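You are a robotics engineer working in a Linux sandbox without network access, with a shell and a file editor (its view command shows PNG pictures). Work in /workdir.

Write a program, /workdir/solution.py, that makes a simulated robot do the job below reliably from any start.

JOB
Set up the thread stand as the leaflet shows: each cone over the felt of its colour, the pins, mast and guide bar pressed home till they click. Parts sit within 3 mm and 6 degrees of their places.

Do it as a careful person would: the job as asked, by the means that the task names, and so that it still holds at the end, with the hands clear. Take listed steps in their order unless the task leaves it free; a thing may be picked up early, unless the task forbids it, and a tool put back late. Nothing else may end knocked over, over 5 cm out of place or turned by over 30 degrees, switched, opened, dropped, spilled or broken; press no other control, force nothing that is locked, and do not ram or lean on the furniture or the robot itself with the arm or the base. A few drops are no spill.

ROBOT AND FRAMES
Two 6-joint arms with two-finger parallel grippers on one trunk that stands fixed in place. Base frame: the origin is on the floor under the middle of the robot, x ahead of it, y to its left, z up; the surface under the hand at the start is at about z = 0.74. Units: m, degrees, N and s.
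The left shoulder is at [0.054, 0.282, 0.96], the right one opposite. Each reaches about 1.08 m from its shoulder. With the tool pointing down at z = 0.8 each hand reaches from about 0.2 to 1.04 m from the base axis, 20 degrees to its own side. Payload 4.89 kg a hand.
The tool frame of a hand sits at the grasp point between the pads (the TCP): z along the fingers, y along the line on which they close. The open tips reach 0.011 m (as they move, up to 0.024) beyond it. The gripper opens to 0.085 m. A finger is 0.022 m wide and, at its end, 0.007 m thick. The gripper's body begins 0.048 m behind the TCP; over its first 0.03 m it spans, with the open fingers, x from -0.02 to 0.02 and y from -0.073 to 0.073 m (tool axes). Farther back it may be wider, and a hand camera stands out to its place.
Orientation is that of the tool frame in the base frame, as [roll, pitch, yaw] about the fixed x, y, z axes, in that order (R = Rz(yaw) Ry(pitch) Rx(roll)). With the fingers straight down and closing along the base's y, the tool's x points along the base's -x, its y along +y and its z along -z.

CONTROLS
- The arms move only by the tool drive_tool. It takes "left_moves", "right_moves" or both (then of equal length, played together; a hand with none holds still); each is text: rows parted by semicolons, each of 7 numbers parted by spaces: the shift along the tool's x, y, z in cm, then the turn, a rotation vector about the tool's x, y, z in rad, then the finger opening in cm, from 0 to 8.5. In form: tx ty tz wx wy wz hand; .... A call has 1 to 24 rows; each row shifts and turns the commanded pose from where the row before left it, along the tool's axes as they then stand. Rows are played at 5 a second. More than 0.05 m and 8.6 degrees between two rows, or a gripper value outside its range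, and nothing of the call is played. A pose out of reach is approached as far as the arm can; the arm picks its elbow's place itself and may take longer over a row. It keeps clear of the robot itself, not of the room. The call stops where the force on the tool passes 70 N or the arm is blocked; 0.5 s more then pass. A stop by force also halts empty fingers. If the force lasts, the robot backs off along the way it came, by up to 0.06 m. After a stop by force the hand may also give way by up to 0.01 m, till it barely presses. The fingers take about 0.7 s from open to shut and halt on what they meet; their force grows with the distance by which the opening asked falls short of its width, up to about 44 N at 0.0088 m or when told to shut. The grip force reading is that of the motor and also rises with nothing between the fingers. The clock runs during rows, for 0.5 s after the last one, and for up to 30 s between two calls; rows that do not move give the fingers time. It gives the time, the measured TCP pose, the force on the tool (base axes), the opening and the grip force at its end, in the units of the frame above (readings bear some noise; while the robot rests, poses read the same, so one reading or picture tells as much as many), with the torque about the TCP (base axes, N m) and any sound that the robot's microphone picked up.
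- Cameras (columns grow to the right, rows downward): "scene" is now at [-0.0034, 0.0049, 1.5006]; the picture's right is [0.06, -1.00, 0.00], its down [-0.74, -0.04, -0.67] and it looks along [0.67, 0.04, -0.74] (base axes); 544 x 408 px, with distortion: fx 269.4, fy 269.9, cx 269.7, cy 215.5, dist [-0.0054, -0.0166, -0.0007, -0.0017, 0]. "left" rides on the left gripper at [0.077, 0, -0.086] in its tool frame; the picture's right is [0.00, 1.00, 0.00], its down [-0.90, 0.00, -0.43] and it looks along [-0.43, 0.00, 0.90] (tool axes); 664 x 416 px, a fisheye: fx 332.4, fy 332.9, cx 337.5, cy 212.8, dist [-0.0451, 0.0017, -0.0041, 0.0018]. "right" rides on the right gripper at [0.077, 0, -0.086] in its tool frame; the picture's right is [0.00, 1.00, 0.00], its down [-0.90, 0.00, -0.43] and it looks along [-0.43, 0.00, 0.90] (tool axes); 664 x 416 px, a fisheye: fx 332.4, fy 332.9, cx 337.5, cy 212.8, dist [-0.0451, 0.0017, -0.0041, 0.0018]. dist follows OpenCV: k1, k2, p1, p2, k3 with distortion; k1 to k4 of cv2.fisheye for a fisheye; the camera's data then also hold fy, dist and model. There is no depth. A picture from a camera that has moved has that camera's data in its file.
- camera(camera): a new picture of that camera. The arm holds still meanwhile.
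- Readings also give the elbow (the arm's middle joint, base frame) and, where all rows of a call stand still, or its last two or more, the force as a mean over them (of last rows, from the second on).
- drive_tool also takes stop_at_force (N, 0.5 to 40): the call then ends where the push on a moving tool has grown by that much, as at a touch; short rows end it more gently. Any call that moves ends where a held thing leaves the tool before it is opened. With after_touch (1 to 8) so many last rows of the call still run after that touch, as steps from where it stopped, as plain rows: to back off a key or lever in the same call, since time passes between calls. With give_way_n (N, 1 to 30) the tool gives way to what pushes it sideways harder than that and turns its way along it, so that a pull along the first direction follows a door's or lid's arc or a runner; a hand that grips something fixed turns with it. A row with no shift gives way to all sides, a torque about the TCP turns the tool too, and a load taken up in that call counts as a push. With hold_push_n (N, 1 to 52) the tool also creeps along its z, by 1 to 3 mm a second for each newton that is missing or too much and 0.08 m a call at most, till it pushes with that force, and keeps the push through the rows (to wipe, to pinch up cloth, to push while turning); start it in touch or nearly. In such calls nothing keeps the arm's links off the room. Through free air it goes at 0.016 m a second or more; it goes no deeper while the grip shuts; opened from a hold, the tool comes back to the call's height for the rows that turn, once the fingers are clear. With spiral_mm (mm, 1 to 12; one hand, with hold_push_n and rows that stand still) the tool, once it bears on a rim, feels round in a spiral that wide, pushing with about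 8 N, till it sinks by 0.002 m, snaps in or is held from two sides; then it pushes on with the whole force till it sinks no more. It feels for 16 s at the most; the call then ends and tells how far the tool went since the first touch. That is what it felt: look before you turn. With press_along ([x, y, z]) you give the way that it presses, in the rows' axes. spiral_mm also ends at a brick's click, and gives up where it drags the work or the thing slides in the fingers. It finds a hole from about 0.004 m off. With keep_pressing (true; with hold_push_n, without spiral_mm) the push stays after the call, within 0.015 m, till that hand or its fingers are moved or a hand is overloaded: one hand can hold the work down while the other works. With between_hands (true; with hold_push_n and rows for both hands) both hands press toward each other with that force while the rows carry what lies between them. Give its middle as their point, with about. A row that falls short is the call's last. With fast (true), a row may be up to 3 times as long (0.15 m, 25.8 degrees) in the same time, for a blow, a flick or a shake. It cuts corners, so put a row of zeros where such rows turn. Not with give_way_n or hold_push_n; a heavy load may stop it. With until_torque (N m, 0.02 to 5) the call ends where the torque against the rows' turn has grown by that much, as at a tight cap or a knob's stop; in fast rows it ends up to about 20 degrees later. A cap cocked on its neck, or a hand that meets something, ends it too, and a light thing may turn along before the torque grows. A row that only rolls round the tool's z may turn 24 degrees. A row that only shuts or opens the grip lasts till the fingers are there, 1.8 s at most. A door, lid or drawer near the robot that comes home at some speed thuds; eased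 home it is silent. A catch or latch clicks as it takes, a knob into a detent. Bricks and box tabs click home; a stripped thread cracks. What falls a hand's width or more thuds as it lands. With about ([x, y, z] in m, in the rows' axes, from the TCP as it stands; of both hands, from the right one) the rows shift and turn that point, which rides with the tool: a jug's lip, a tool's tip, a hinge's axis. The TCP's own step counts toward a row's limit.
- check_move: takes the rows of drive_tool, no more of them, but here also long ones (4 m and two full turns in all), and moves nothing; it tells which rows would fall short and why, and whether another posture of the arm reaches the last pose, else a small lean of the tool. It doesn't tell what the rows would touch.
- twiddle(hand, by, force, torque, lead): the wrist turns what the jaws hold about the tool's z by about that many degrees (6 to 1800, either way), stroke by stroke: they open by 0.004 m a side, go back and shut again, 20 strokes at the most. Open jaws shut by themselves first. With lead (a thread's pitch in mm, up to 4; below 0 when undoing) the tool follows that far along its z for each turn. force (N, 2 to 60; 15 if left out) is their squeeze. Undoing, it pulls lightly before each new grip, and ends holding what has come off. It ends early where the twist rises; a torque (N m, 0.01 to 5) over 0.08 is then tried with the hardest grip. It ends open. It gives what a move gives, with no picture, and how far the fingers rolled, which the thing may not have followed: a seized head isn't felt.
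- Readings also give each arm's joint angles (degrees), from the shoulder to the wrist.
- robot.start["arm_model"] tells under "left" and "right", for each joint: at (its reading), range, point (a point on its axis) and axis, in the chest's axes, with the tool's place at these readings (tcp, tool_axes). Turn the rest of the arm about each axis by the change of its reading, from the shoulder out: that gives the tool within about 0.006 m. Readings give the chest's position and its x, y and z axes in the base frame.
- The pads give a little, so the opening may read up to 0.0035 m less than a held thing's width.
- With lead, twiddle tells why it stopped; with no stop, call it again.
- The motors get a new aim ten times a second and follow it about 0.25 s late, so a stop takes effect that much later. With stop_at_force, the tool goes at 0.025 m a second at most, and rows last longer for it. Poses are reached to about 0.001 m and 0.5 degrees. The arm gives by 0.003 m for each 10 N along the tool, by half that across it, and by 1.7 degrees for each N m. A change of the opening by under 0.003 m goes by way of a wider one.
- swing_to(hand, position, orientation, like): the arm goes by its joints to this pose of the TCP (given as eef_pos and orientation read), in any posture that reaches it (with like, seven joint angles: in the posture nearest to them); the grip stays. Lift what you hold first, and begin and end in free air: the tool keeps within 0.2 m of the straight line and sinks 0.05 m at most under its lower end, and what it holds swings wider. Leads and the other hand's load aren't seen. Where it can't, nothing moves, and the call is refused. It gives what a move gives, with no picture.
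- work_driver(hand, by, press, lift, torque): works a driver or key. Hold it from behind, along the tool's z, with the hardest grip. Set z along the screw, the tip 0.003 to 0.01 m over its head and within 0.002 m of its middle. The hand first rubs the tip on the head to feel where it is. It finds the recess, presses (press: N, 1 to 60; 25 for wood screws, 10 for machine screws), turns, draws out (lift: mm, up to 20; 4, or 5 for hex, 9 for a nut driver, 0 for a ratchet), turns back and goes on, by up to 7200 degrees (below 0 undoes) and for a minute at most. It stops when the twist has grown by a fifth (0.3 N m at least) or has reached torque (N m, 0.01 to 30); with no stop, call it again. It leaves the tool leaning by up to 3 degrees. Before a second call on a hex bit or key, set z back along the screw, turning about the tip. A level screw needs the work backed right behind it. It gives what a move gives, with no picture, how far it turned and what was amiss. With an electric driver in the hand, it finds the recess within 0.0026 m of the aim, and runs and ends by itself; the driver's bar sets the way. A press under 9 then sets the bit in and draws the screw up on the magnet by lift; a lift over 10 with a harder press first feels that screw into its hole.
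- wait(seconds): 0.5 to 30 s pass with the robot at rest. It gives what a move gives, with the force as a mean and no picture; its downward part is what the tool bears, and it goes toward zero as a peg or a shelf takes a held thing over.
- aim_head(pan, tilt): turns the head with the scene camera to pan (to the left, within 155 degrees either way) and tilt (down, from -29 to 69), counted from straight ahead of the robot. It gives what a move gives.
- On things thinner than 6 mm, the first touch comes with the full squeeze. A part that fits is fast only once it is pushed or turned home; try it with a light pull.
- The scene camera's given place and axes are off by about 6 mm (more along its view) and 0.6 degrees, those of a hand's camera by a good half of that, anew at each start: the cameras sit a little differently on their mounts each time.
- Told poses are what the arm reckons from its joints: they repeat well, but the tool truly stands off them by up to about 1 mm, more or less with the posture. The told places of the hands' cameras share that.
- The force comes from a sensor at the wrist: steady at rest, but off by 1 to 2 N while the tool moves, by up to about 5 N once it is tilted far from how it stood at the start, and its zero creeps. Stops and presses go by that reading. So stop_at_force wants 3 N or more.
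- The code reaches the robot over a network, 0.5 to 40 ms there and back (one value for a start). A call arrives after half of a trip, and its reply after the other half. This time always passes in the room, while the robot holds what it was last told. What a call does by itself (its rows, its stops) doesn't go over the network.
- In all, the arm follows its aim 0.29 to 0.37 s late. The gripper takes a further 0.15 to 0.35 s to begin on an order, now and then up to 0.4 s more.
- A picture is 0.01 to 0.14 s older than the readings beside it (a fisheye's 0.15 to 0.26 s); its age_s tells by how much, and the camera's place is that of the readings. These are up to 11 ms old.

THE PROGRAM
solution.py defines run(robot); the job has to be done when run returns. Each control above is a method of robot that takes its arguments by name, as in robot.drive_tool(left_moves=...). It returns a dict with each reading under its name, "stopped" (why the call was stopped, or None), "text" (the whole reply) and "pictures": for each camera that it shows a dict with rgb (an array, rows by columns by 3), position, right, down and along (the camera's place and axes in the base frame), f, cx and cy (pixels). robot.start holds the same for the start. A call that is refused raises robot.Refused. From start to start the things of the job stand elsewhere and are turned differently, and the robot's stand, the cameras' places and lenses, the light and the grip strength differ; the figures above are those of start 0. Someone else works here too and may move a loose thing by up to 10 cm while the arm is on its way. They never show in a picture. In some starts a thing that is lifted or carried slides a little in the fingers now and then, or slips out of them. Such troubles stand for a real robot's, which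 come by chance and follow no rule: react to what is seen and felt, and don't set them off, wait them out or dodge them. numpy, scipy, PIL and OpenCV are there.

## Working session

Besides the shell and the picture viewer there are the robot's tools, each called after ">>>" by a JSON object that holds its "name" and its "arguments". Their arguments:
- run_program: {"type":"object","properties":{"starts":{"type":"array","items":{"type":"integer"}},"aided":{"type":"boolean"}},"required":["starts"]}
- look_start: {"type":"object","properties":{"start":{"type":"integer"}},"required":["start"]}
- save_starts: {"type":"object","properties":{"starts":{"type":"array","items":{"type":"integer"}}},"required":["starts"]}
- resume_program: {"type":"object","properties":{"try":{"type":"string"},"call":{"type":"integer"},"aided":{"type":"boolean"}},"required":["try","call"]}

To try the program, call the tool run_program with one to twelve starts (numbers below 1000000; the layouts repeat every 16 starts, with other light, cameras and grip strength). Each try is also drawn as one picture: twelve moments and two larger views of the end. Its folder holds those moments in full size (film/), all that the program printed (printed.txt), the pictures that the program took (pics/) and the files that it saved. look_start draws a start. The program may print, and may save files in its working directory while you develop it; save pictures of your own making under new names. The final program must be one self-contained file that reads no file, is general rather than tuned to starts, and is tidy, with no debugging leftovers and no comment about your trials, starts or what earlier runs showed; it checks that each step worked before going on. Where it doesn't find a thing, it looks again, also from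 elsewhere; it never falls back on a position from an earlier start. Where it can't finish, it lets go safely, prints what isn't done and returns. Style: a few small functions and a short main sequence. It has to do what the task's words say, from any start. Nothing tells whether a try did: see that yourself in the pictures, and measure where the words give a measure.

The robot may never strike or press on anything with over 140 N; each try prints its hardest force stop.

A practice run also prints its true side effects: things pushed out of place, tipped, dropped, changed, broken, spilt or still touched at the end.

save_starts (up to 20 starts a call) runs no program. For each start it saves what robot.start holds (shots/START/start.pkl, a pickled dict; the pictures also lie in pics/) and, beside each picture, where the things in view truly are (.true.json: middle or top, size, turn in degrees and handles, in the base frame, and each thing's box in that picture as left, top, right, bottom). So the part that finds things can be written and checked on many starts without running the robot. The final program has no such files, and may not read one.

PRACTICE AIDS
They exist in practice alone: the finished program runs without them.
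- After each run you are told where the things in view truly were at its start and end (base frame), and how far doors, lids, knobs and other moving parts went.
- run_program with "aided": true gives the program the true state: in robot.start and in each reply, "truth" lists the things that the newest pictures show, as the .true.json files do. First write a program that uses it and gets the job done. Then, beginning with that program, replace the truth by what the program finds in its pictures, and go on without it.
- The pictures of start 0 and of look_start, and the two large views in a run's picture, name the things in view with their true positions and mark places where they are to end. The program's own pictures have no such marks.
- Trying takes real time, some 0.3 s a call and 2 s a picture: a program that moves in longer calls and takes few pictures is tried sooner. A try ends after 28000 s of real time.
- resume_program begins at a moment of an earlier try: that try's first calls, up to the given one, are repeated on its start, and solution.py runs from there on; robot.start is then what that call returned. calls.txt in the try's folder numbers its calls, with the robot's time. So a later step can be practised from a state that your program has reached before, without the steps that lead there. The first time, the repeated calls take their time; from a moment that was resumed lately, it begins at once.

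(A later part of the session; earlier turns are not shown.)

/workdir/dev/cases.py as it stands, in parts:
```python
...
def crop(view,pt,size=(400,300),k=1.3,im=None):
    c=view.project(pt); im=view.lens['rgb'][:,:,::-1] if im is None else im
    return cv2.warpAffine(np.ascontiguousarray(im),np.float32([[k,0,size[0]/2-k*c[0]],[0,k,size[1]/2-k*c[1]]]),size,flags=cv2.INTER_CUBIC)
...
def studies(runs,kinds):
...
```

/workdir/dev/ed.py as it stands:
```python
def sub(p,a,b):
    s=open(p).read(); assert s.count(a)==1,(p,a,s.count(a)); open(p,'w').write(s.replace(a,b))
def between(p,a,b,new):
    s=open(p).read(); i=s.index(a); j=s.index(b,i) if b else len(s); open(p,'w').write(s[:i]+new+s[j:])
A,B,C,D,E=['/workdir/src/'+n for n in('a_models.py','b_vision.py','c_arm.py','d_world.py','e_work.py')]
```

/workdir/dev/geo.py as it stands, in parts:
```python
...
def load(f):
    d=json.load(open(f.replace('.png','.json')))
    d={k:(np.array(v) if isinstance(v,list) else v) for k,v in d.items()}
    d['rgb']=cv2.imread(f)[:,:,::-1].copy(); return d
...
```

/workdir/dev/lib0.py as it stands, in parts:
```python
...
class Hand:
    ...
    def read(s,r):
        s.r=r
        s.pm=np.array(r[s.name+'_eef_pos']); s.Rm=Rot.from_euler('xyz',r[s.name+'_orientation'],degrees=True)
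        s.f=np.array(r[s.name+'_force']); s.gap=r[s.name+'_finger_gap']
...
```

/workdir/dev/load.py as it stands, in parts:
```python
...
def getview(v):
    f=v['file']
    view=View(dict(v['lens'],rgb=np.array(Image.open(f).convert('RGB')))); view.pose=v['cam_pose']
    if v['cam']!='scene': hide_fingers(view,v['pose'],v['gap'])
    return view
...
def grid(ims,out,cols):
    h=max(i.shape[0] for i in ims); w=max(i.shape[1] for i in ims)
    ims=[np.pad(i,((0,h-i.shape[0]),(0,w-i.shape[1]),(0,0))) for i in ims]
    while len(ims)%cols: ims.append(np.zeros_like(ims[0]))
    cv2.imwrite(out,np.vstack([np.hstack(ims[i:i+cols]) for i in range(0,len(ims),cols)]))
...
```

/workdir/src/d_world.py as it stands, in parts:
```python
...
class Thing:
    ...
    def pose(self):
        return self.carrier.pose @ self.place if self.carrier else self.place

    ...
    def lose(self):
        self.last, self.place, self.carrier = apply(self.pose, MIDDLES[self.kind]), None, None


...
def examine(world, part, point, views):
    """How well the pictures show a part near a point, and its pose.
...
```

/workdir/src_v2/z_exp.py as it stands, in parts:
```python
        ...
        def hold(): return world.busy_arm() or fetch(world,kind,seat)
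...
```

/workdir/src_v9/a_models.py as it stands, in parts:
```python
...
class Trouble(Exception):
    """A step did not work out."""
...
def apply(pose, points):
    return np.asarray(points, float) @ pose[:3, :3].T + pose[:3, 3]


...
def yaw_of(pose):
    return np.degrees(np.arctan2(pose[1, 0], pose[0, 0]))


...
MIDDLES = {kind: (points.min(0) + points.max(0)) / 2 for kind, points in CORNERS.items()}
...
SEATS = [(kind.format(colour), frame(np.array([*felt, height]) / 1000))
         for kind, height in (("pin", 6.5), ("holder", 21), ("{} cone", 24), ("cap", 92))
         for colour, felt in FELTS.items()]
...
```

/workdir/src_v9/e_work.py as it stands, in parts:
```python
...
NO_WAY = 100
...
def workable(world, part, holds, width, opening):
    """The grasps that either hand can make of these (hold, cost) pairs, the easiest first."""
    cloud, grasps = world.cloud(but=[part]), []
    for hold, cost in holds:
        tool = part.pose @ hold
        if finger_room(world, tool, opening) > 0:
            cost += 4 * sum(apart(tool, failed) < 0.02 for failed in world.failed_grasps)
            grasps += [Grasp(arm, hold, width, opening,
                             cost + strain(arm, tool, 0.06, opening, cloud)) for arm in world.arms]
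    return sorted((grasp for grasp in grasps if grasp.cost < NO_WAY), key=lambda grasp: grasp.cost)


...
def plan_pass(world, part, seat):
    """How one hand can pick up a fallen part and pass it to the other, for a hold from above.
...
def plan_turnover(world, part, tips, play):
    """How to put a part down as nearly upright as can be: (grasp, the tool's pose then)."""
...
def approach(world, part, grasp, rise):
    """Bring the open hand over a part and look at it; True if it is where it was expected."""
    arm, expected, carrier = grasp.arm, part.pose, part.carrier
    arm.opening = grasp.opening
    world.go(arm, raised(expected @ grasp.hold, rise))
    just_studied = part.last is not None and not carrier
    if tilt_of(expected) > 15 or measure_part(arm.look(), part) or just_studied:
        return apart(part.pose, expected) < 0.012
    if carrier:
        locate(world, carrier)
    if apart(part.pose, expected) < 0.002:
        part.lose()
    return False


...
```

```bash
cd /workdir; echo == 150; sed -n '/===== mast/,$p' runs/024_start150/log.txt | grep -v -e guess -e travel -e collar -e truth | cut -c1-170 | awk '!/study tilt/ || $7>0.6' | head -50; echo == 152;  sed -n '/===== bar/,$p' runs/024_start152/log.txt | grep -v -e guess -e travel -e collar -e truth | cut -c1-190 | head -60
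```

```text
== 150
[463 940s] ===== mast 12
[463 940s] plan mast: left cost 0.2 lean 0 roll -5
[466 944s] measured mast 0.98 [0.8288 0.3503 0.752 ] -79.8 err [1.8 0.3 0.5] yaw 0.2 tilt 0
[469 950s] shut mast gap 0.0164 F [-0.9 -0.2  1.5] 
[473 956s] DROP mast row 4 of 11
[473 956s]   drive left [0.75  0.194 0.949] gap 0.0 heard None | test drop 
[473 956s] TROUBLE the mast slipped out of the fingers
[482 973s] study tilt 91 mast 0.89 [0.8186 0.1798 0.7499] -23.4 err [ 3.4 -0.9  2.6] yaw 0.6 tilt 91
[485 1008s] spotted tilt 91 mast 0.00 [0.8186 0.1799 0.7472] -25.0 err [ 1.5 -0.   0.3] yaw -1.0 tilt 91
[494 1026s] study tilt 91 mast 1.10 [0.8167 0.1799 0.7479] -23.6 err [ 1.6 -0.9 -0.1] yaw 0.4 tilt 91
[494 1026s] pass mast: right gives, cost 13.5 (6.6 2.2) at [-0.     0.021  0.11 ] lean 0 / 0 meet 45 rolls 109 -13 cross 0.0
[499 1050s]    touched [-0.3  0.6  8.8] [0.6 0.3 0.3] lean 0
[501 1052s] TROUBLE the fingers did not get the mast
[512 1075s] study tilt 92 mast 1.04 [0.8168 0.1799 0.7475] -23.5 err [ 1.8 -1.  -0.6] yaw 0.5 tilt 91
[512 1075s] study tilt 89 mast 0.65 [0.7437 0.0196 0.7545] -33.0 err [ -7.3 -13.6  10.6] yaw -9.0 tilt 91
[515 1110s] spotted tilt 91 mast 0.00 [0.817  0.1791 0.7472] -25.0 err [ 0.  -0.9  0.3] yaw -1.0 tilt 91
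[517 1117s] pass mast: right gives, cost 17.7 (10.8 2.2) at [-0.     0.021  0.11 ] lean 0 / 0 meet 45 rolls 109 -13 cross 0.0
[521 1129s]    touched [ 0.4 -0.3  8.7] [ 0.7 -0.1  0.4] lean 0
[523 1131s] TROUBLE the fingers did not get the mast
[534 1154s] study tilt 91 mast 1.10 [0.8168 0.1798 0.747 ] -23.7 err [ 1.7 -0.9 -0.6] yaw 0.3 tilt 91
[534 1154s] study tilt 89 mast 0.62 [0.743  0.0184 0.7551] -29.8 err [ -7.9 -14.8  10.5] yaw -5.8 tilt 91
[537 1189s] spotted tilt 91 mast 0.00 [0.8181 0.1795 0.7472] -25.0 err [ 1.1 -0.4  0.3] yaw -1.0 tilt 91
[537 1189s] pass mast: right gives, cost 21.6 (14.7 2.2) at [0.    0.021 0.11 ] lean 0 / 0 meet 45 rolls 109 -13 cross 0.0
[542 1208s]    touched [-0.3 -0.3  5.6] [ 0.9 -0.3  1.7] lean 0
[544 1210s] TROUBLE the fingers did not get the mast
[555 1233s] study tilt 92 mast 1.02 [0.8168 0.1798 0.7475] -23.7 err [ 1.6 -1.  -0.7] yaw 0.3 tilt 91
[555 1233s] study tilt 88 mast 0.65 [0.7431 0.0183 0.7535] -35.9 err [ -8.  -14.8  10.3] yaw -11.9 tilt 91
[558 1268s] spotted tilt 91 mast 0.00 [0.8177 0.1791 0.7472] -25.0 err [ 0.7 -0.9  0.3] yaw -1.0 tilt 91
[558 1268s] spotted tilt 91 mast 0.00 [0.7559 0.0473 0.7472] 155.0 err [ 6.9 13.3  0.3] yaw -1.0 tilt 91
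[560 1276s] pass mast: right gives, cost 25.6 (18.7 2.2) at [0.    0.021 0.11 ] lean 0 / 0 meet 45 rolls 109 -13 cross 0.0
[564 1288s]    touched [0.2 0.  5.4] [ 0.8 -0.3  1.7] lean 0
[566 1289s] TROUBLE the fingers did not get the mast
[577 1312s] study tilt 91 mast 1.17 [0.8168 0.18   0.7466] -23.7 err [ 1.5 -0.7 -0.5] yaw 0.3 tilt 91
[580 1326s] spotted tilt 91 mast 0.00 [0.8176 0.1787 0.7472] -25.0 err [ 0.5 -1.3  0.3] yaw -1.0 tilt 91
[580 1326s] spotted tilt 91 mast 0.00 [0.7412 0.0524 0.7512] 55.0 err [ 4.4 11.3  4.3] yaw 79.0 tilt 91
[580 1326s] pass mast: right gives, cost 29.4 (22.5 2.2) at [0.    0.021 0.11 ] lean 0 / 0 meet 45 rolls 109 -13 cross 0.0
[585 1345s]    touched [ 0.3 -0.2  5.7] [ 0.7 -0.1  1.8] lean 0
[587 1346s] TROUBLE the fingers did not get the mast
[598 1370s] study tilt 90 mast 1.05 [0.8172 0.1799 0.7453] -23.8 err [ 1.8 -0.7 -1.2] yaw 0.2 tilt 91
[598 1370s] study tilt 89 mast 0.65 [0.7435 0.0197 0.7547] -30.5 err [ -7.5 -13.5  10.1] yaw -6.5 tilt 91
[601 1405s] spotted tilt 91 mast 0.00 [0.8179 0.1792 0.7472] -25.0 err [ 0.9 -0.7  0.3] yaw -1.0 tilt 91
[603 1412s] pass mast: right gives, cost 33.5 (26.6 2.2) at [0.    0.021 0.11 ] lean 0 / 0 meet 45 rolls 109 -13 cross 0.0
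[607 1424s]    touched [ 0.5 -0.6  5.7] [ 0.7 -0.2  1.9] lean 0
[609 1426s] TROUBLE the fingers did not get the mast
[620 1449s] study tilt 91 mast 1.05 [0.8169 0.18   0.7467] -23.6 err [ 1.8 -0.8 -1. ] yaw 0.4 tilt 91
[620 1449s] study tilt 88 mast 0.67 [0.7438 0.0197 0.7533] -34.0 err [ -7.3 -13.5   9.6] yaw -10.0 tilt 91
[623 1484s] spotted tilt 91 mast 0.00 [0.8177 0.1793 0.7472] -25.0 err [ 0.7 -0.6  0.3] yaw -1.0 tilt 91
[625 1492s] pass mast: right gives, cost 37.6 (30.7 2.2) at [0.    0.021 0.11 ] lean 0 / 0 meet 45 rolls 109 -13 cross 0.0
[629 1503s]    touched [ 0.3 -0.5  5.6] [ 0.  -1.   1.8] lean 0
[631 1505s] TROUBLE the fingers did not get the mast
== 152
[474 819s] ===== bar 13
[474 819s] plan bar: left cost 4.1 lean 8 roll 76
[479 834s] measured bar 0.80 [0.8935 0.0449 0.7402] 90.9 err [1.5 0.9 0.7] yaw -0.1 tilt 0
[482 838s] shut bar gap 0.0181 F [-0.4  0.7  0.9] 
[486 844s] DROP bar row 10 of 11
[486 844s]   drive left [0.785 0.079 0.958] gap 0.0 heard None | test drop 
[486 844s] TROUBLE the bar slipped out of the fingers
[495 859s] study tilt 145 bar 0.98 [0.7659 0.0744 0.7765] 90.9 err [ 0.8  0.5 -0.5] yaw -0.1 tilt 119
[495 859s] turnover bar: right cost 10.5 tilt 145->90 leans 14 46 rolls -72 94 [ 0.5949 -0.2267  0.7702]
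[500 902s]    touched [ 1.1 -0.6 27.9] [-1.  -1.1  1.4] lean 14
[502 904s] TROUBLE the fingers did not get the bar
[513 927s] study tilt 97 bar 0.21 [0.7641 0.0748 0.7631] 91.0 err [ 2.5  1.  -7.9] yaw -0.0 tilt 119
[516 942s] spotted tilt 90 bar 0.00 [0.7674 0.0814 0.749 ] 90.0 err [  5.9   7.4 -21. ] yaw -1.0 tilt 119
[516 942s] spotted tilt 90 bar 0.00 [0.7891 0.308  0.749 ] 165.0 err [ 21.3 242.2 -21. ] yaw 74.0 tilt 119
[525 965s] study tilt 0 bar 0.00 [0.7913 0.3162 0.74  ] 0.0 err [ 21.3 242.2 -21.5] yaw 89.0 tilt 119
[527 983s] spotted tilt 180 bar 0.00 [0.8208 0.306  0.757 ] 165.0 err [ 50.8 232.  -21.5] yaw 74.0 tilt 119
[536 1002s] study tilt 0 bar 0.00 [0.8208 0.306  0.74  ] 0.0 err [ 50.8 232.  -21.5] yaw 89.0 tilt 119
[539 1020s] spotted tilt 180 bar 0.00 [0.7747 0.1491 0.757 ] 90.0 err [  4.7  75.1 -21.5] yaw -1.0 tilt 119
[548 1045s] study tilt 92 bar 0.59 [0.7768 0.1084 0.7725] -89.5 err [-1.7 34.3  2.2] yaw -0.5 tilt 119
[548 1045s] spotted tilt 180 bar 0.00 [0.7756 0.0471 0.757 ] 90.0 err [  5.6 -26.9 -21.5] yaw -1.0 tilt 119
[558 1074s] study tilt 90 bar 0.72 [0.777  0.0746 0.7714] -89.3 err [-1.5  0.5  1.4] yaw -0.3 tilt 119
[561 1088s] spotted tilt 180 bar 0.00 [0.7811 0.0715 0.757 ] 95.0 err [ 11.1  -2.5 -21.5] yaw 4.0 tilt 119
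[564 1105s] spotted tilt 90 bar 0.00 [0.7884 0.3103 0.749 ] 165.0 err [ 20.6 244.5 -21. ] yaw 74.0 tilt 119
[564 1105s] turnover bar: right cost 20.5 tilt 90->150 leans 14 51 rolls -72 -11 [ 0.5441 -0.1843  0.7695]
[569 1147s]    touched [ 0.6  0.3 27.8] [-0.9 -0.8  2.8] lean 14
[571 1149s] TROUBLE the fingers did not get the bar
[582 1172s] study tilt 119 bar 0.96 [0.7775 0.0744 0.7726] -89.2 err [ 0.   0.3 -1.5] yaw -0.2 tilt 119
[585 1187s] spotted tilt 90 bar 0.00 [0.7669 0.0806 0.749 ] 90.0 err [  5.4   6.6 -21. ] yaw -1.0 tilt 119
[585 1187s] spotted tilt 180 bar 0.00 [0.7924 0.3156 0.757 ] 165.0 err [ 22.4 241.6 -21.5] yaw 74.0 tilt 119
[594 1209s] study tilt 0 bar 0.00 [0.7924 0.3156 0.74  ] 0.0 err [ 22.4 241.6 -21.5] yaw 89.0 tilt 119
[596 1226s] spotted tilt 90 bar 0.00 [0.8233 0.2984 0.749 ] 165.0 err [ 55.5 232.6 -21. ] yaw 74.0 tilt 119
[605 1244s] study tilt 0 bar 0.00 [0.8255 0.3066 0.74  ] 0.0 err [ 55.5 232.6 -21.5] yaw 89.0 tilt 119
[605 1244s] turnover bar: left cost 12.9 tilt 119->90 leans 28 52 rolls 89 77 [0.5371 0.18   0.7707]
[610 1287s]    gap 0.0047
[612 1290s] TROUBLE the fingers did not get the bar
[621 1304s] study tilt 116 bar 0.87 [0.7767 0.0741 0.7723] -89.5 err [ 0.1  1.  -1.4] yaw 0.5 tilt 116
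[624 1319s] spotted tilt 180 bar 0.00 [0.7763 0.0805 0.757 ] 90.0 err [  7.3   7.5 -21.5] yaw 0.0 tilt 116
[624 1319s] spotted tilt 90 bar 0.00 [0.7904 0.308  0.749 ] 165.0 err [ 23.6 243.2 -21. ] yaw 75.0 tilt 116
[633 1341s] study tilt 0 bar 0.00 [0.7926 0.3162 0.74  ] 0.0 err [ 23.6 243.2 -21.5] yaw -90.0 tilt 116
[635 1358s] spotted tilt 90 bar 0.00 [0.8206 0.2978 0.749 ] 165.0 err [ 53.8 233.  -21. ] yaw 75.0 tilt 116
[644 1376s] study tilt 0 bar 0.00 [0.8228 0.306  0.74  ] 0.0 err [ 53.8 233.  -21.5] yaw -90.0 tilt 116
[644 1376s] turnover bar: left cost 17.3 tilt 116->142 leans 28 19 rolls 90 22 [0.5067 0.1546 0.7768]
[649 1418s] shut bar gap 0.0163 F [ 0.1 -0.2  5.7] 
[656 1433s] RESULT bar 13 dropped False 5 614s
```

```bash
cd /workdir && cat > /tmp/e6.py <<'EOF'
exec(open('/workdir/dev/ed.py').read())
sub(E,'''    """The grasps that either hand can make of these (hold, cost) pairs, the easiest first."""
''','''    """The grasps that either hand can make of these (hold, cost) pairs, the easiest first.

    A grasp that has failed comes last, and one that has failed twice is left out.
    """
''')
sub(E,'cost += 4 * sum(apart','cost += NO_WAY / 2 * sum(apart')
sub(E,'''    part.lose()
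    raise Trouble(f"no hand can get at the {kind}")''','''    part.lose()
    world.failed_grasps.clear()
    raise Trouble(f"no hand can get at the {kind}")''')
EOF
python3 /tmp/e6.py && cat > dev/t29.py <<'EOF'
exec(open('/workdir/dev/load.py').read()); exec(open('/workdir/dev/cases.py').read())
S=studies(['024_start150'],('mast',))
s=S[2]; w=s['world']; part=w.parts[s['index']]
for a in w.arms: a.pose=a.aim=a.rest
merit,part.place=examine(w,part,s['point'],[getview(v) for v in s['views']])
print('bar known',w.parts[0].pose[:3,3],yaw_of(w.parts[0].pose))
seat=SEATS[12][1]
for i in range(6):
    p=plan_pass(w,part,seat); g=p and p[0]
    if not g:
        for tips, play in ((0, -7, 7), 0.026), (range(-30, 31, 10), 0.013), (range(-30, 31, 10), 0.004):
            g,tool=plan_turnover(w,part,tips,play)
            if g: break
    if not g: print('none'); break
    t=part.pose@g.hold; print('RES',i,t[:3,3],g.opening,g.cost,g.hold[:3,3]); w.failed_grasps.append(t)
ims=[crop(getview(v),apply(part.pose,MIDDLES['mast'])) for v in s['views']]
grid(ims,'/workdir/o.png',3)
EOF
python3 dev/t29.py | grep -v guess | cut -c1-200
```

```text
study tilt 92 mast 1.04 [0.8168 0.1799 0.7475] -23.5
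collars [5.6 2.6]
bar known [0.8153 0.0743 0.74  ] 80.0
pass mast: right gives, cost 13.7 (6.8 2.2) at [-0.     0.021  0.11 ] lean 0 / 0 meet 45 rolls 109 -13 cross 0.0
RES 0 [0.7731 0.079  0.7671] 0.038 6.775430215599053 [-0.      0.0212  0.1098]
pass mast: right gives, cost 63.7 (56.8 2.2) at [-0.     0.021  0.11 ] lean 0 / 0 meet 45 rolls 109 -13 cross 0.0
RES 1 [0.7731 0.079  0.7671] 0.038 56.77543021559906 [-0.      0.0212  0.1098]
turnover mast: right cost 5.4 tilt 91->91 leans 10 10 rolls -41 3 [ 0.5772 -0.26    0.7697]
RES 2 [0.7837 0.1034 0.7687] 0.025 5.444133496517205 [0.     0.0224 0.0831]
turnover mast: left cost 6.4 tilt 91->91 leans 30 30 rolls -68 -3 [ 0.5574 -0.07    0.7704]
RES 3 [0.7928 0.1245 0.7694] 0.025 6.430178273494379 [0.     0.0229 0.0602]
turnover mast: right cost 7.4 tilt 91->91 leans 10 10 rolls -43 3 [ 0.5272 -0.26    0.7697]
RES 4 [0.7639 0.0575 0.7687] 0.025 7.438867789897243 [-0.      0.023   0.1331]
turnover mast: left cost 13.9 tilt 91->91 leans 22 22 rolls -76 1 [ 0.5811 -0.1161  0.7747]
RES 5 [0.7961 0.1487 0.7737] 0.025 13.86018428322404 [-0.0065  0.0269  0.0366]
```

View /workdir/o.png

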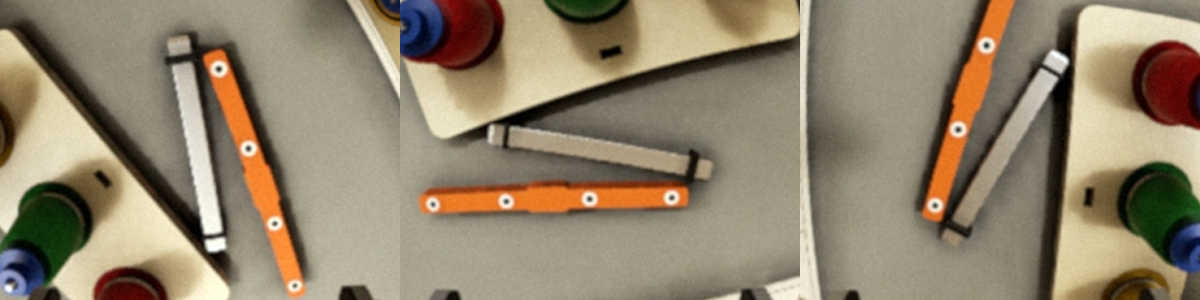

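```bash
cd /workdir && sed -i "1s/.*/EXPERIMENT=dict(drops=0,kinds=None)/" src/z_exp.py && python3 dev/build.py final && python3 dev/unused.py; grep -n -E "DBG|log\(|log_|#D|truth|pickle|open\(" solution.py; awk 'length>100' solution.py | wc -l; cp solution.py sol_final_d.py; cp -r src src_v10; md5sum solution.py
```

```text
1645 lines
232:                like = ramp(np.log(value + chroma + 0.02), 0.3, -1.5)
0
840c988f2580b45edb11cd63b2f7f846  solution.py
```

>>> {"name": "run_program", "arguments": {"starts": [154,155,156,157,158,159,160,161,162,163,164,165]}}

```text
start 154: the program ran to its end; ended at 525 s after 311 calls; force stops 0; side effects: none; picture: runs/025_start154/film.png
truly, at the start (base frame, m): thread stand base middle [0.654, 0.058, 0.749], turned -84.0 degrees; black cone holder middle [0.446, 0.177, 0.757], turned -104.0 degrees; yellow thread cone middle [0.867, 0.19, 0.774], turned 69.0 degrees; blue spool cap middle [0.678, -0.184, 0.747], turned 100.0 degrees; black cone holder middle [0.601, 0.369, 0.757], turned -170.0 degrees; green thread cone middle [0.54, -0.199, 0.774], turned 35.0 degrees; blue spool cap middle [0.796, -0.297, 0.747], turned 36.0 degrees; black cone holder middle [0.884, 0.375, 0.757], turned -177.0 degrees; red thread cone middle [0.848, -0.121, 0.774], turned 60.0 degrees; blue spool cap middle [0.494, -0.043, 0.747], turned -43.0 degrees; spool pin middle [0.609, 0.277, 0.804], turned -90.0 degrees; spool pin middle [0.664, 0.277, 0.804], turned -90.0 degrees; spool pin middle [0.719, 0.277, 0.804], turned -90.0 degrees; flat mast middle [0.784, 0.278, 0.832], turned -90.0 degrees; orange guide bar middle [0.825, 0.049, 0.748], turned 48.0 degrees; wooden pin block middle [0.699, 0.277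, 0.752], turned -90.0 degrees
truly, at the end (base frame, m): thread stand base middle [0.654, 0.058, 0.749], turned -84.0 degrees; black cone holder middle [0.632, 0.143, 0.778], turned -80.0 degrees; yellow thread cone middle [0.632, 0.143, 0.798], turned 43.0 degrees; blue spool cap middle [0.641, 0.056, 0.839], turned 91.0 degrees; black cone holder middle [0.641, 0.056, 0.778], turned 157.0 degrees; green thread cone middle [0.641, 0.055, 0.798], turned 40.0 degrees; blue spool cap middle [0.649, -0.031, 0.839], turned 41.0 degrees; black cone holder middle [0.649, -0.031, 0.778], turned -168.0 degrees; red thread cone middle [0.649, -0.031, 0.798], turned 96.0 degrees; blue spool cap middle [0.632, 0.143, 0.839], turned -8.0 degrees; spool pin middle [0.632, 0.144, 0.799], turned -85.0 degrees; spool pin middle [0.64, 0.056, 0.798], turned -86.0 degrees; spool pin middle [0.649, -0.031, 0.798], turned -84.0 degrees; flat mast middle [0.692, 0.062, 0.827], turned -84.0 degrees; orange guide bar middle [0.692, 0.062, 0.904], turned 96.0 degrees
the stand is set up

start 155: the program ran to its end; ended at 560 s after 325 calls; force stops 0; side effects: none; picture: runs/025_start155/film.png
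truly, at the start (base frame, m): thread stand base middle [0.72, -0.05, 0.749], turned -90.0 degrees; black cone holder middle [0.557, -0.038, 0.757], turned 28.0 degrees; yellow thread cone middle [0.862, -0.301, 0.774], turned 178.0 degrees; blue spool cap middle [0.831, -0.161, 0.747], turned -69.0 degrees; black cone holder middle [0.617, 0.315, 0.757], turned 101.0 degrees; green thread cone middle [0.629, -0.45, 0.774], turned -102.0 degrees; blue spool cap middle [0.557, -0.249, 0.747], turned -150.0 degrees; black cone holder middle [0.856, -0.042, 0.757], turned 174.0 degrees; red thread cone middle [0.577, -0.149, 0.774], turned -119.0 degrees; blue spool cap middle [0.924, -0.321, 0.747], turned 5.0 degrees; spool pin middle [0.679, 0.163, 0.804], turned -83.0 degrees; spool pin middle [0.734, 0.17, 0.804], turned -83.0 degrees; spool pin middle [0.789, 0.177, 0.804], turned -83.0 degrees; flat mast middle [0.853, 0.185, 0.832], turned -83.0 degrees; orange guide bar middle [0.929, -0.077, 0.748], turned 87.0 degrees; wooden pin block middle [0.769, 0.175, 0.752], turned -83.0 degrees
truly, at the end (base frame, m): thread stand base middle [0.72, -0.05, 0.749], turned -90.0 degrees; black cone holder middle [0.706, 0.038, 0.778], turned 63.0 degrees; yellow thread cone middle [0.707, 0.038, 0.798], turned -152.0 degrees; blue spool cap middle [0.707, -0.05, 0.839], turned -84.0 degrees; green thread cone middle [0.707, -0.051, 0.798], turned -42.0 degrees; blue spool cap middle [0.707, 0.038, 0.839], turned -107.0 degrees; red thread cone middle [0.706, -0.137, 0.798], turned -119.0 degrees; blue spool cap middle [0.706, -0.138, 0.839], turned 9.0 degrees; spool pin middle [0.706, 0.038, 0.799], turned -75.0 degrees; spool pin middle [0.706, -0.05, 0.799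], turned -75.0 degrees; spool pin middle [0.706, -0.138, 0.799], turned -92.0 degrees; flat mast middle [0.758, -0.05, 0.827], turned -90.0 degrees; orange guide bar middle [0.758, -0.05, 0.904], turned 90.0 degrees
the stand is set up

start 156: the program ran to its end; ended at 500 s after 290 calls; force stops 0; side effects: none; picture: runs/025_start156/film.png
truly, at the start (base frame, m): thread stand base middle [0.733, 0.09, 0.749], turned 180.0 degrees; black cone holder middle [1.025, 0.325, 0.757], turned -103.0 degrees; yellow thread cone middle [0.637, -0.342, 0.774], turned 179.0 degrees; blue spool cap middle [0.798, -0.25, 0.747], turned -126.0 degrees; black cone holder middle [0.641, 0.278, 0.757], turned 33.0 degrees; green thread cone middle [0.763, -0.363, 0.774], turned 64.0 degrees; blue spool cap middle [0.771, -0.189, 0.747], turned 24.0 degrees; black cone holder middle [0.931, 0.037, 0.757], turned 174.0 degrees; red thread cone middle [0.927, -0.048, 0.774], turned 37.0 degrees; blue spool cap middle [0.88, -0.214, 0.747], turned -174.0 degrees; spool pin middle [0.751, 0.199, 0.804], turned -90.0 degrees; spool pin middle [0.806, 0.198, 0.804], turned -90.0 degrees; spool pin middle [0.861, 0.198, 0.804], turned -90.0 degrees; flat mast middle [0.926, 0.198, 0.832], turned -90.0 degrees; orange guide bar middle [0.727, -0.064, 0.748], turned 165.0 degrees; wooden pin block middle [0.841, 0.198, 0.752], turned -90.0 degrees
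truly, at the end (base frame, m): thread stand base middle [0.733, 0.09, 0.749], turned 180.0 degrees; black cone holder middle [0.645, 0.105, 0.778], turned 157.0 degrees; yellow thread cone middle [0.821, 0.104, 0.798], turned -151.0 degrees; blue spool cap middle [0.822, 0.104, 0.839], turned -96.0 degrees; black cone holder middle [0.821, 0.104, 0.778], turned -64.0 degrees; green thread cone middle [0.733, 0.104, 0.798], turned 109.0 degrees; blue spool cap middle [0.733, 0.105, 0.839], turned 100.0 degrees; black cone holder middle [0.733, 0.104, 0.778], turned 150.0 degrees; red thread cone middle [0.646, 0.106, 0.798], turned 67.0 degrees; blue spool cap middle [0.645, 0.105, 0.839], turned -84.0 degrees; spool pin middle [0.733, 0.105, 0.799], turned 180.0 degrees; spool pin middle [0.645, 0.105, 0.799], turned -167.0 degrees; flat mast middle [0.733, 0.052, 0.827], turned 179.0 degrees; orange guide bar middle [0.733, 0.052, 0.904], turned 179.0 degrees
the stand is set up

start 157: the program ran to its end; ended at 482 s after 294 calls; force stops 0; side effects: none; picture: runs/025_start157/film.png
truly, at the start (base frame, m): thread stand base middle [0.635, 0.031, 0.749], turned -95.0 degrees; black cone holder middle [0.502, 0.365, 0.757], turned 81.0 degrees; yellow thread cone middle [0.569, -0.203, 0.774], turned 177.0 degrees; blue spool cap middle [0.655, -0.199, 0.747], turned 53.0 degrees; black cone holder middle [0.582, 0.317, 0.757], turned -43.0 degrees; green thread cone middle [0.485, -0.071, 0.774], turned 86.0 degrees; blue spool cap middle [0.796, -0.254, 0.747], turned -105.0 degrees; black cone holder middle [0.829, 0.185, 0.757], turned 78.0 degrees; red thread cone middle [0.482, 0.095, 0.774], turned 61.0 degrees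; blue spool cap middle [0.842, -0.189, 0.747], turned 42.0 degrees; spool pin middle [0.539, 0.24, 0.804], turned -96.0 degrees; spool pin middle [0.594, 0.234, 0.804], turned -96.0 degrees; spool pin middle [0.648, 0.228, 0.804], turned -96.0 degrees; flat mast middle [0.713, 0.221, 0.832], turned -96.0 degrees; orange guide bar middle [0.754, -0.047, 0.748], turned 81.0 degrees; wooden pin block middle [0.628, 0.23, 0.752], turned -96.0 degrees
truly, at the end (base frame, m): thread stand base middle [0.635, 0.031, 0.749], turned -95.0 degrees; black cone holder middle [0.628, 0.12, 0.778], turned 64.0 degrees; yellow thread cone middle [0.627, 0.119, 0.798], turned -173.0 degrees; blue spool cap middle [0.628, 0.119, 0.839], turned 94.0 degrees; black cone holder middle [0.62, 0.032, 0.778], turned -92.0 degrees; green thread cone middle [0.62, 0.032, 0.798], turned 97.0 degrees; blue spool cap middle [0.615, -0.056, 0.839], turned -110.0 degrees; black cone holder middle [0.613, -0.056, 0.778], turned 66.0 degrees; red thread cone middle [0.613, -0.055, 0.798], turned 56.0 degrees; blue spool cap middle [0.621, 0.031, 0.839], turned 38.0 degrees; spool pin middle [0.628, 0.119, 0.799], turned -94.0 degrees; spool pin middle [0.621, 0.032, 0.799], turned -95.0 degrees; spool pin middle [0.614, -0.056, 0.799], turned -96.0 degrees; flat mast middle [0.672, 0.028, 0.827], turned -94.0 degrees; orange guide bar middle [0.672, 0.028, 0.904], turned 86.0 degrees; wooden pin block middle [0.628, 0.229, 0.752], turned -96.0 degrees
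the stand is set up

start 158: the program ran to its end; ended at 828 s after 451 calls; force stops 0; side effects: none; picture: runs/025_start158/film.png
truly, at the start (base frame, m): thread stand base middle [0.754, -0.003, 0.749], turned -89.0 degrees; black cone holder middle [0.631, -0.002, 0.757], turned 149.0 degrees; yellow thread cone middle [0.596, -0.23, 0.774], turned 159.0 degrees; blue spool cap middle [0.759, -0.4, 0.747], turned -152.0 degrees; black cone holder middle [0.579, 0.349, 0.757], turned -102.0 degrees; green thread cone middle [0.893, -0.141, 0.774], turned -110.0 degrees; blue spool cap middle [0.909, -0.25, 0.747], turned -178.0 degrees; black cone holder middle [0.487, 0.228, 0.757], turned 99.0 degrees; red thread cone middle [0.748, -0.29, 0.774], turned 167.0 degrees; blue spool cap middle [0.625, -0.157, 0.747], turned -114.0 degrees; spool pin middle [0.684, 0.252, 0.804], turned -95.0 degrees; spool pin middle [0.739, 0.247, 0.804], turned -95.0 degrees; spool pin middle [0.794, 0.242, 0.804], turned -95.0 degrees; flat mast middle [0.859, 0.236, 0.832], turned -95.0 degrees; orange guide bar middle [0.873, 0.025, 0.748], turned 76.0 degrees; wooden pin block middle [0.774, 0.244, 0.752], turned -95.0 degrees
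truly, at the end (base frame, m): thread stand base middle [0.754, -0.003, 0.749], turned -89.0 degrees; black cone holder middle [0.742, -0.091, 0.778], turned 114.0 degrees; yellow thread cone middle [0.737, 0.085, 0.798], turned -79.0 degrees; blue spool cap middle [0.743, -0.091, 0.839], turned -136.0 degrees; black cone holder middle [0.74, -0.003, 0.778], turned -108.0 degrees; green thread cone middle [0.741, -0.003, 0.798], turned -78.0 degrees; blue spool cap middle [0.741, -0.003, 0.839], turned -175.0 degrees; red thread cone middle [0.743, -0.091, 0.798], turned -147.0 degrees; blue spool cap middle [0.737, 0.085, 0.839], turned -81.0 degrees; spool pin middle [0.738, 0.085, 0.798], turned -88.0 degrees; spool pin middle [0.741, -0.003, 0.799], turned -88.0 degrees; flat mast middle [0.792, -0.002, 0.827], turned -89.0 degrees; orange guide bar middle [0.792, -0.002, 0.904], turned 92.0 degrees
the yellow cone slipped out of the fingers
the stand is set up

start 159: the program ran to its end; ended at 537 s after 317 calls; force stops 0; side effects: none; picture: runs/025_start159/film.png
truly, at the start (base frame, m): thread stand base middle [0.491, 0.145, 0.749], turned -23.0 degrees; black cone holder middle [0.846, 0.183, 0.757], turned -117.0 degrees; yellow thread cone middle [0.811, 0.038, 0.774], turned -128.0 degrees; blue spool cap middle [0.823, -0.15, 0.747], turned -36.0 degrees; black cone holder middle [0.826, 0.319, 0.757], turned 39.0 degrees; green thread cone middle [0.622, -0.321, 0.774], turned -172.0 degrees; blue spool cap middle [0.61, -0.002, 0.747], turned -156.0 degrees; black cone holder middle [0.768, 0.498, 0.757], turned 26.0 degrees; red thread cone middle [0.679, -0.128, 0.774], turned 108.0 degrees; blue spool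 cap middle [0.562, -0.145, 0.747], turned -135.0 degrees; spool pin middle [0.556, 0.326, 0.804], turned -89.0 degrees; spool pin middle [0.611, 0.327, 0.804], turned -89.0 degrees; spool pin middle [0.666, 0.328, 0.804], turned -89.0 degrees; flat mast middle [0.731, 0.33, 0.832], turned -89.0 degrees; orange guide bar middle [0.711, 0.103, 0.748], turned -75.0 degrees; wooden pin block middle [0.646, 0.328, 0.752], turned -89.0 degrees
truly, at the end (base frame, m): thread stand base middle [0.491, 0.145, 0.749], turned -23.0 degrees; black cone holder middle [0.566, 0.098, 0.778], turned -43.0 degrees; yellow thread cone middle [0.405, 0.167, 0.798], turned -106.0 degrees; blue spool cap middle [0.567, 0.098, 0.839], turned 34.0 degrees; black cone holder middle [0.404, 0.167, 0.778], turned 56.0 degrees; green thread cone middle [0.485, 0.133, 0.798], turned -149.0 degrees; blue spool cap middle [0.405, 0.167, 0.839], turned -165.0 degrees; black cone holder middle [0.485, 0.133, 0.778], turned 87.0 degrees; red thread cone middle [0.566, 0.097, 0.798], turned 116.0 degrees; blue spool cap middle [0.486, 0.133, 0.839], turned -87.0 degrees; spool pin middle [0.404, 0.167, 0.799], turned -23.0 degrees; spool pin middle [0.485, 0.133, 0.799], turned -23.0 degrees; flat mast middle [0.506, 0.18, 0.827], turned -23.0 degrees; orange guide bar middle [0.506, 0.18, 0.904], turned -23.0 degrees; wooden pin block middle [0.646, 0.329, 0.752], turned -89.0 degrees
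the stand is set up

start 160: the program ran to its end; ended at 761 s after 425 calls; force stops 0; side effects: none; picture: runs/025_start160/film.png
truly, at the start (base frame, m): thread stand base middle [0.695, 0.058, 0.749], turned -89.0 degrees; black cone holder middle [0.826, 0.428, 0.757], turned -139.0 degrees; yellow thread cone middle [0.86, -0.289, 0.774], turned -164.0 degrees; blue spool cap middle [0.69, -0.341, 0.747], turned 16.0 degrees; black cone holder middle [0.565, 0.278, 0.757], turned -143.0 degrees; green thread cone middle [0.454, -0.112, 0.774], turned 33.0 degrees; blue spool cap middle [0.794, -0.134, 0.747], turned 12.0 degrees; black cone holder middle [0.599, 0.426, 0.757], turned -102.0 degrees; red thread cone middle [0.538, 0.09, 0.774], turned 180.0 degrees; blue spool cap middle [0.789, -0.317, 0.747], turned -66.0 degrees; spool pin middle [0.666, 0.308, 0.804], turned -104.0 degrees; spool pin middle [0.719, 0.294, 0.804], turned -104.0 degrees; spool pin middle [0.772, 0.281, 0.804], turned -104.0 degrees; flat mast middle [0.835, 0.264, 0.832], turned -104.0 degrees; orange guide bar middle [0.833, 0.015, 0.748], turned -119.0 degrees; wooden pin block middle [0.753, 0.286, 0.752], turned -104.0 degrees
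truly, at the end (base frame, m): thread stand base middle [0.695, 0.058, 0.749], turned -89.0 degrees; black cone holder middle [0.682, -0.03, 0.778], turned -158.0 degrees; yellow thread cone middle [0.679, 0.145, 0.798], turned -132.0 degrees; blue spool cap middle [0.68, 0.146, 0.839], turned 21.0 degrees; black cone holder middle [0.681, 0.058, 0.778], turned -146.0 degrees; green thread cone middle [0.682, 0.057, 0.798], turned -66.0 degrees; blue spool cap middle [0.681, 0.057, 0.839], turned -22.0 degrees; black cone holder middle [0.679, 0.146, 0.778], turned -114.0 degrees; red thread cone middle [0.683, -0.03, 0.798], turned 153.0 degrees; blue spool cap middle [0.683, -0.03, 0.839], turned -71.0 degrees; spool pin middle [0.679, 0.146, 0.798], turned -104.0 degrees; spool pin middle [0.681, 0.058, 0.799], turned -103.0 degrees; spool pin middle [0.682, -0.03, 0.799], turned -105.0 degrees; flat mast middle [0.733, 0.059, 0.827], turned -89.0 degrees; orange guide bar middle [0.733, 0.059, 0.904], turned -89.0 degrees
the holder slipped out of the fingers
the holder slipped out of the fingers
the green cone slipped out of the fingers
the red cone slipped out of the fingers
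the stand is set up

start 161: the program ran to its end; ended at 551 s after 321 calls; force stops 0; side effects: none; picture: runs/025_start161/film.png
truly, at the start (base frame, m): thread stand base middle [0.648, 0.089, 0.749], turned 24.0 degrees; black cone holder middle [0.551, 0.247, 0.757], turned 124.0 degrees; yellow thread cone middle [0.946, -0.047, 0.774], turned 36.0 degrees; blue spool cap middle [1.044, -0.192, 0.747], turned -74.0 degrees; black cone holder middle [0.672, 0.457, 0.757], turned -12.0 degrees; green thread cone middle [0.688, -0.274, 0.774], turned 101.0 degrees; blue spool cap middle [0.866, 0.015, 0.747], turned 45.0 degrees; black cone holder middle [0.844, 0.432, 0.757], turned -120.0 degrees; red thread cone middle [0.643, -0.129, 0.774], turned 33.0 degrees; blue spool cap middle [0.865, -0.179, 0.747], turned 152.0 degrees; spool pin middle [0.735, 0.314, 0.804], turned -82.0 degrees; spool pin middle [0.79, 0.321, 0.804], turned -82.0 degrees; spool pin middle [0.844, 0.329, 0.804], turned -82.0 degrees; flat mast middle [0.909, 0.338, 0.832], turned -82.0 degrees; orange guide bar middle [0.929, 0.116, 0.748], turned -147.0 degrees; wooden pin block middle [0.825, 0.326, 0.752], turned -82.0 degrees
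truly, at the end (base frame, m): thread stand base middle [0.648, 0.09, 0.749], turned 24.0 degrees; black cone holder middle [0.573, 0.04, 0.778], turned 49.0 degrees; yellow thread cone middle [0.573, 0.04, 0.798], turned 106.0 degrees; blue spool cap middle [0.573, 0.04, 0.839], turned 48.0 degrees; black cone holder middle [0.654, 0.077, 0.778], turned -88.0 degrees; green thread cone middle [0.654, 0.076, 0.798], turned 170.0 degrees; blue spool cap middle [0.734, 0.112, 0.839], turned 0.0 degrees; black cone holder middle [0.734, 0.113, 0.778], turned 159.0 degrees; red thread cone middle [0.734, 0.112, 0.798], turned 43.0 degrees; blue spool cap middle [0.654, 0.077, 0.839], turned -88.0 degrees; spool pin middle [0.573, 0.041, 0.798], turned -155.0 degrees; spool pin middle [0.654, 0.077, 0.799], turned -155.0 degrees; flat mast middle [0.632, 0.124, 0.827], turned -155.0 degrees; orange guide bar middle [0.632, 0.124, 0.904], turned -155.0 degrees
the stand is set up

start 162: the program ran to its end; ended at 638 s after 346 calls; force stops 0; side effects: none; picture: runs/025_start162/film.png
truly, at the start (base frame, m): thread stand base middle [0.59, 0.031, 0.749], turned -3.0 degrees; black cone holder middle [0.737, 0.312, 0.757], turned 69.0 degrees; yellow thread cone middle [0.884, -0.138, 0.774], turned -88.0 degrees; blue spool cap middle [0.798, -0.097, 0.747], turned 36.0 degrees; black cone holder middle [0.52, 0.321, 0.757], turned 82.0 degrees; green thread cone middle [0.602, -0.136, 0.774], turned -177.0 degrees; blue spool cap middle [0.779, -0.317, 0.747], turned 100.0 degrees; black cone holder middle [0.841, 0.43, 0.757], turned 151.0 degrees; red thread cone middle [0.801, 0.066, 0.774], turned -128.0 degrees; blue spool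 cap middle [0.663, -0.142, 0.747], turned -176.0 degrees; spool pin middle [0.56, 0.168, 0.804], turned -86.0 degrees; spool pin middle [0.615, 0.172, 0.804], turned -86.0 degrees; spool pin middle [0.67, 0.175, 0.804], turned -86.0 degrees; flat mast middle [0.734, 0.179, 0.832], turned -86.0 degrees; orange guide bar middle [0.948, 0.169, 0.748], turned -105.0 degrees; wooden pin block middle [0.65, 0.174, 0.752], turned -86.0 degrees
truly, at the end (base frame, m): thread stand base middle [0.59, 0.031, 0.749], turned -3.0 degrees; black cone holder middle [0.589, 0.017, 0.778], turned -26.0 degrees; yellow thread cone middle [0.501, 0.021, 0.798], turned -46.0 degrees; blue spool cap middle [0.589, 0.017, 0.839], turned 109.0 degrees; black cone holder middle [0.501, 0.021, 0.778], turned -14.0 degrees; green thread cone middle [0.59, 0.017, 0.798], turned -150.0 degrees; blue spool cap middle [0.501, 0.021, 0.839], turned -173.0 degrees; black cone holder middle [0.677, 0.013, 0.778], turned 43.0 degrees; red thread cone middle [0.678, 0.012, 0.798], turned -115.0 degrees; blue spool cap middle [0.677, 0.013, 0.839], turned -105.0 degrees; spool pin middle [0.501, 0.021, 0.799], turned -167.0 degrees; spool pin middle [0.589, 0.017, 0.798], turned -32.0 degrees; flat mast middle [0.591, 0.069, 0.827], turned 177.0 degrees; orange guide bar middle [0.591, 0.069, 0.904], turned -2.0 degrees
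the stand is set up

start 163: the program ran to its end; ended at 580 s after 332 calls; force stops 0; side effects: none; picture: runs/025_start163/film.png
truly, at the start (base frame, m): thread stand base middle [0.732, 0.013, 0.749], turned -86.0 degrees; black cone holder middle [0.764, 0.45, 0.757], turned -150.0 degrees; yellow thread cone middle [0.757, -0.189, 0.774], turned 177.0 degrees; blue spool cap middle [0.86, -0.305, 0.747], turned -172.0 degrees; black cone holder middle [0.457, 0.263, 0.757], turned 31.0 degrees; green thread cone middle [0.474, -0.107, 0.774], turned 22.0 degrees; blue spool cap middle [0.657, -0.274, 0.747], turned -95.0 degrees; black cone holder middle [0.556, 0.205, 0.757], turned -107.0 degrees; red thread cone middle [0.613, 0.115, 0.774], turned 81.0 degrees; blue spool cap middle [0.898, 0.024, 0.747], turned 169.0 degrees; spool pin middle [0.677, 0.323, 0.804], turned -111.0 degrees; spool pin middle [0.728, 0.304, 0.804], turned -111.0 degrees; spool pin middle [0.78, 0.284, 0.804], turned -111.0 degrees; flat mast middle [0.84, 0.262, 0.832], turned -111.0 degrees; orange guide bar middle [0.611, -0.074, 0.748], turned 82.0 degrees; wooden pin block middle [0.761, 0.291, 0.752], turned -111.0 degrees
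truly, at the end (base frame, m): thread stand base middle [0.732, 0.013, 0.749], turned -86.0 degrees; black cone holder middle [0.725, -0.076, 0.778], turned -154.0 degrees; yellow thread cone middle [0.713, 0.1, 0.798], turned -165.0 degrees; blue spool cap middle [0.725, -0.076, 0.839], turned -168.0 degrees; black cone holder middle [0.712, 0.1, 0.778], turned 25.0 degrees; green thread cone middle [0.719, 0.011, 0.798], turned 26.0 degrees; blue spool cap middle [0.712, 0.1, 0.839], turned -91.0 degrees; black cone holder middle [0.718, 0.011, 0.778], turned -153.0 degrees; red thread cone middle [0.725, -0.076, 0.798], turned 56.0 degrees; blue spool cap middle [0.718, 0.012, 0.839], turned -146.0 degrees; spool pin middle [0.712, 0.1, 0.799], turned -115.0 degrees; spool pin middle [0.718, 0.012, 0.798], turned -101.0 degrees; flat mast middle [0.77, 0.016, 0.827], turned -86.0 degrees; orange guide bar middle [0.77, 0.016, 0.904], turned 94.0 degrees
the stand is set up

start 164: the program ran to its end; ended at 566 s after 306 calls; force stops 0; side effects: none; picture: runs/025_start164/film.png
truly, at the start (base frame, m): thread stand base middle [0.665, -0.085, 0.749], turned 162.0 degrees; black cone holder middle [0.73, 0.073, 0.757], turned -66.0 degrees; yellow thread cone middle [0.813, 0.143, 0.774], turned 164.0 degrees; blue spool cap middle [0.93, -0.224, 0.747], turned 152.0 degrees; black cone holder middle [0.781, 0.353, 0.757], turned -166.0 degrees; green thread cone middle [0.883, -0.102, 0.774], turned -59.0 degrees; blue spool cap middle [0.845, -0.317, 0.747], turned 73.0 degrees; black cone holder middle [0.969, 0.175, 0.757], turned 175.0 degrees; red thread cone middle [0.716, -0.338, 0.774], turned -99.0 degrees;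 blue spool cap middle [0.693, -0.224, 0.747], turned 135.0 degrees; spool pin middle [0.687, 0.254, 0.804], turned -101.0 degrees; spool pin middle [0.741, 0.244, 0.804], turned -101.0 degrees; spool pin middle [0.795, 0.233, 0.804], turned -101.0 degrees; flat mast middle [0.859, 0.221, 0.832], turned -101.0 degrees; orange guide bar middle [0.885, 0.066, 0.748], turned -87.0 degrees; wooden pin block middle [0.775, 0.237, 0.752], turned -101.0 degrees
truly, at the end (base frame, m): thread stand base middle [0.665, -0.085, 0.749], turned 162.0 degrees; yellow thread cone middle [0.752, -0.099, 0.798], turned 56.0 degrees; blue spool cap middle [0.585, -0.044, 0.839], turned -134.0 degrees; black cone holder middle [0.669, -0.072, 0.778], turned 94.0 degrees; green thread cone middle [0.67, -0.072, 0.798], turned -48.0 degrees; blue spool cap middle [0.669, -0.071, 0.839], turned 144.0 degrees; black cone holder middle [0.585, -0.045, 0.778], turned 47.0 degrees; red thread cone middle [0.586, -0.045, 0.798], turned -72.0 degrees; blue spool cap middle [0.753, -0.099, 0.839], turned -152.0 degrees; spool pin middle [0.753, -0.099, 0.798], turned 147.0 degrees; spool pin middle [0.669, -0.072, 0.798], turned 164.0 degrees; spool pin middle [0.585, -0.045, 0.799], turned 164.0 degrees; flat mast middle [0.653, -0.121, 0.827], turned 162.0 degrees; orange guide bar middle [0.653, -0.121, 0.904], turned -19.0 degrees
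the stand is set up

start 165: the program ran to its end; ended at 578 s after 345 calls; force stops 0; side effects: none; picture: runs/025_start165/film.png
truly, at the start (base frame, m): thread stand base middle [0.46, 0.03, 0.749], turned 84.0 degrees; black cone holder middle [0.448, 0.221, 0.757], turned 96.0 degrees; yellow thread cone middle [0.636, -0.047, 0.774], turned 76.0 degrees; blue spool cap middle [0.664, 0.108, 0.747], turned -122.0 degrees; black cone holder middle [0.743, 0.119, 0.757], turned -98.0 degrees; green thread cone middle [0.769, -0.239, 0.774], turned -22.0 degrees; blue spool cap middle [0.833, -0.068, 0.747], turned 1.0 degrees; black cone holder middle [0.563, 0.348, 0.757], turned -22.0 degrees; red thread cone middle [0.452, -0.234, 0.774], turned 113.0 degrees; blue spool cap middle [0.81, -0.164, 0.747], turned 177.0 degrees; spool pin middle [0.584, 0.215, 0.804], turned -95.0 degrees; spool pin middle [0.638, 0.21, 0.804], turned -95.0 degrees; spool pin middle [0.693, 0.206, 0.804], turned -95.0 degrees; flat mast middle [0.758, 0.2, 0.832], turned -95.0 degrees; orange guide bar middle [0.717, 0.321, 0.748], turned 158.0 degrees; wooden pin block middle [0.673, 0.207, 0.752], turned -95.0 degrees
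truly, at the end (base frame, m): thread stand base middle [0.46, 0.031, 0.749], turned 84.0 degrees; black cone holder middle [0.474, 0.029, 0.778], turned 49.0 degrees; yellow thread cone middle [0.465, -0.059, 0.798], turned 70.0 degrees; blue spool cap middle [0.465, -0.058, 0.839], turned -116.0 degrees; black cone holder middle [0.483, 0.117, 0.778], turned -168.0 degrees; green thread cone middle [0.475, 0.029, 0.798], turned 17.0 degrees; blue spool cap middle [0.484, 0.117, 0.839], turned 16.0 degrees; black cone holder middle [0.465, -0.059, 0.778], turned -39.0 degrees; red thread cone middle [0.484, 0.116, 0.798], turned 152.0 degrees; blue spool cap middle [0.474, 0.03, 0.839], turned 154.0 degrees; spool pin middle [0.474, 0.029, 0.799], turned -98.0 degrees; spool pin middle [0.483, 0.117, 0.799], turned -110.0 degrees; flat mast middle [0.422, 0.035, 0.827], turned -96.0 degrees; orange guide bar middle [0.422, 0.035, 0.904], turned 84.0 degrees
the cap slipped out of the fingers
the stand is set up
```

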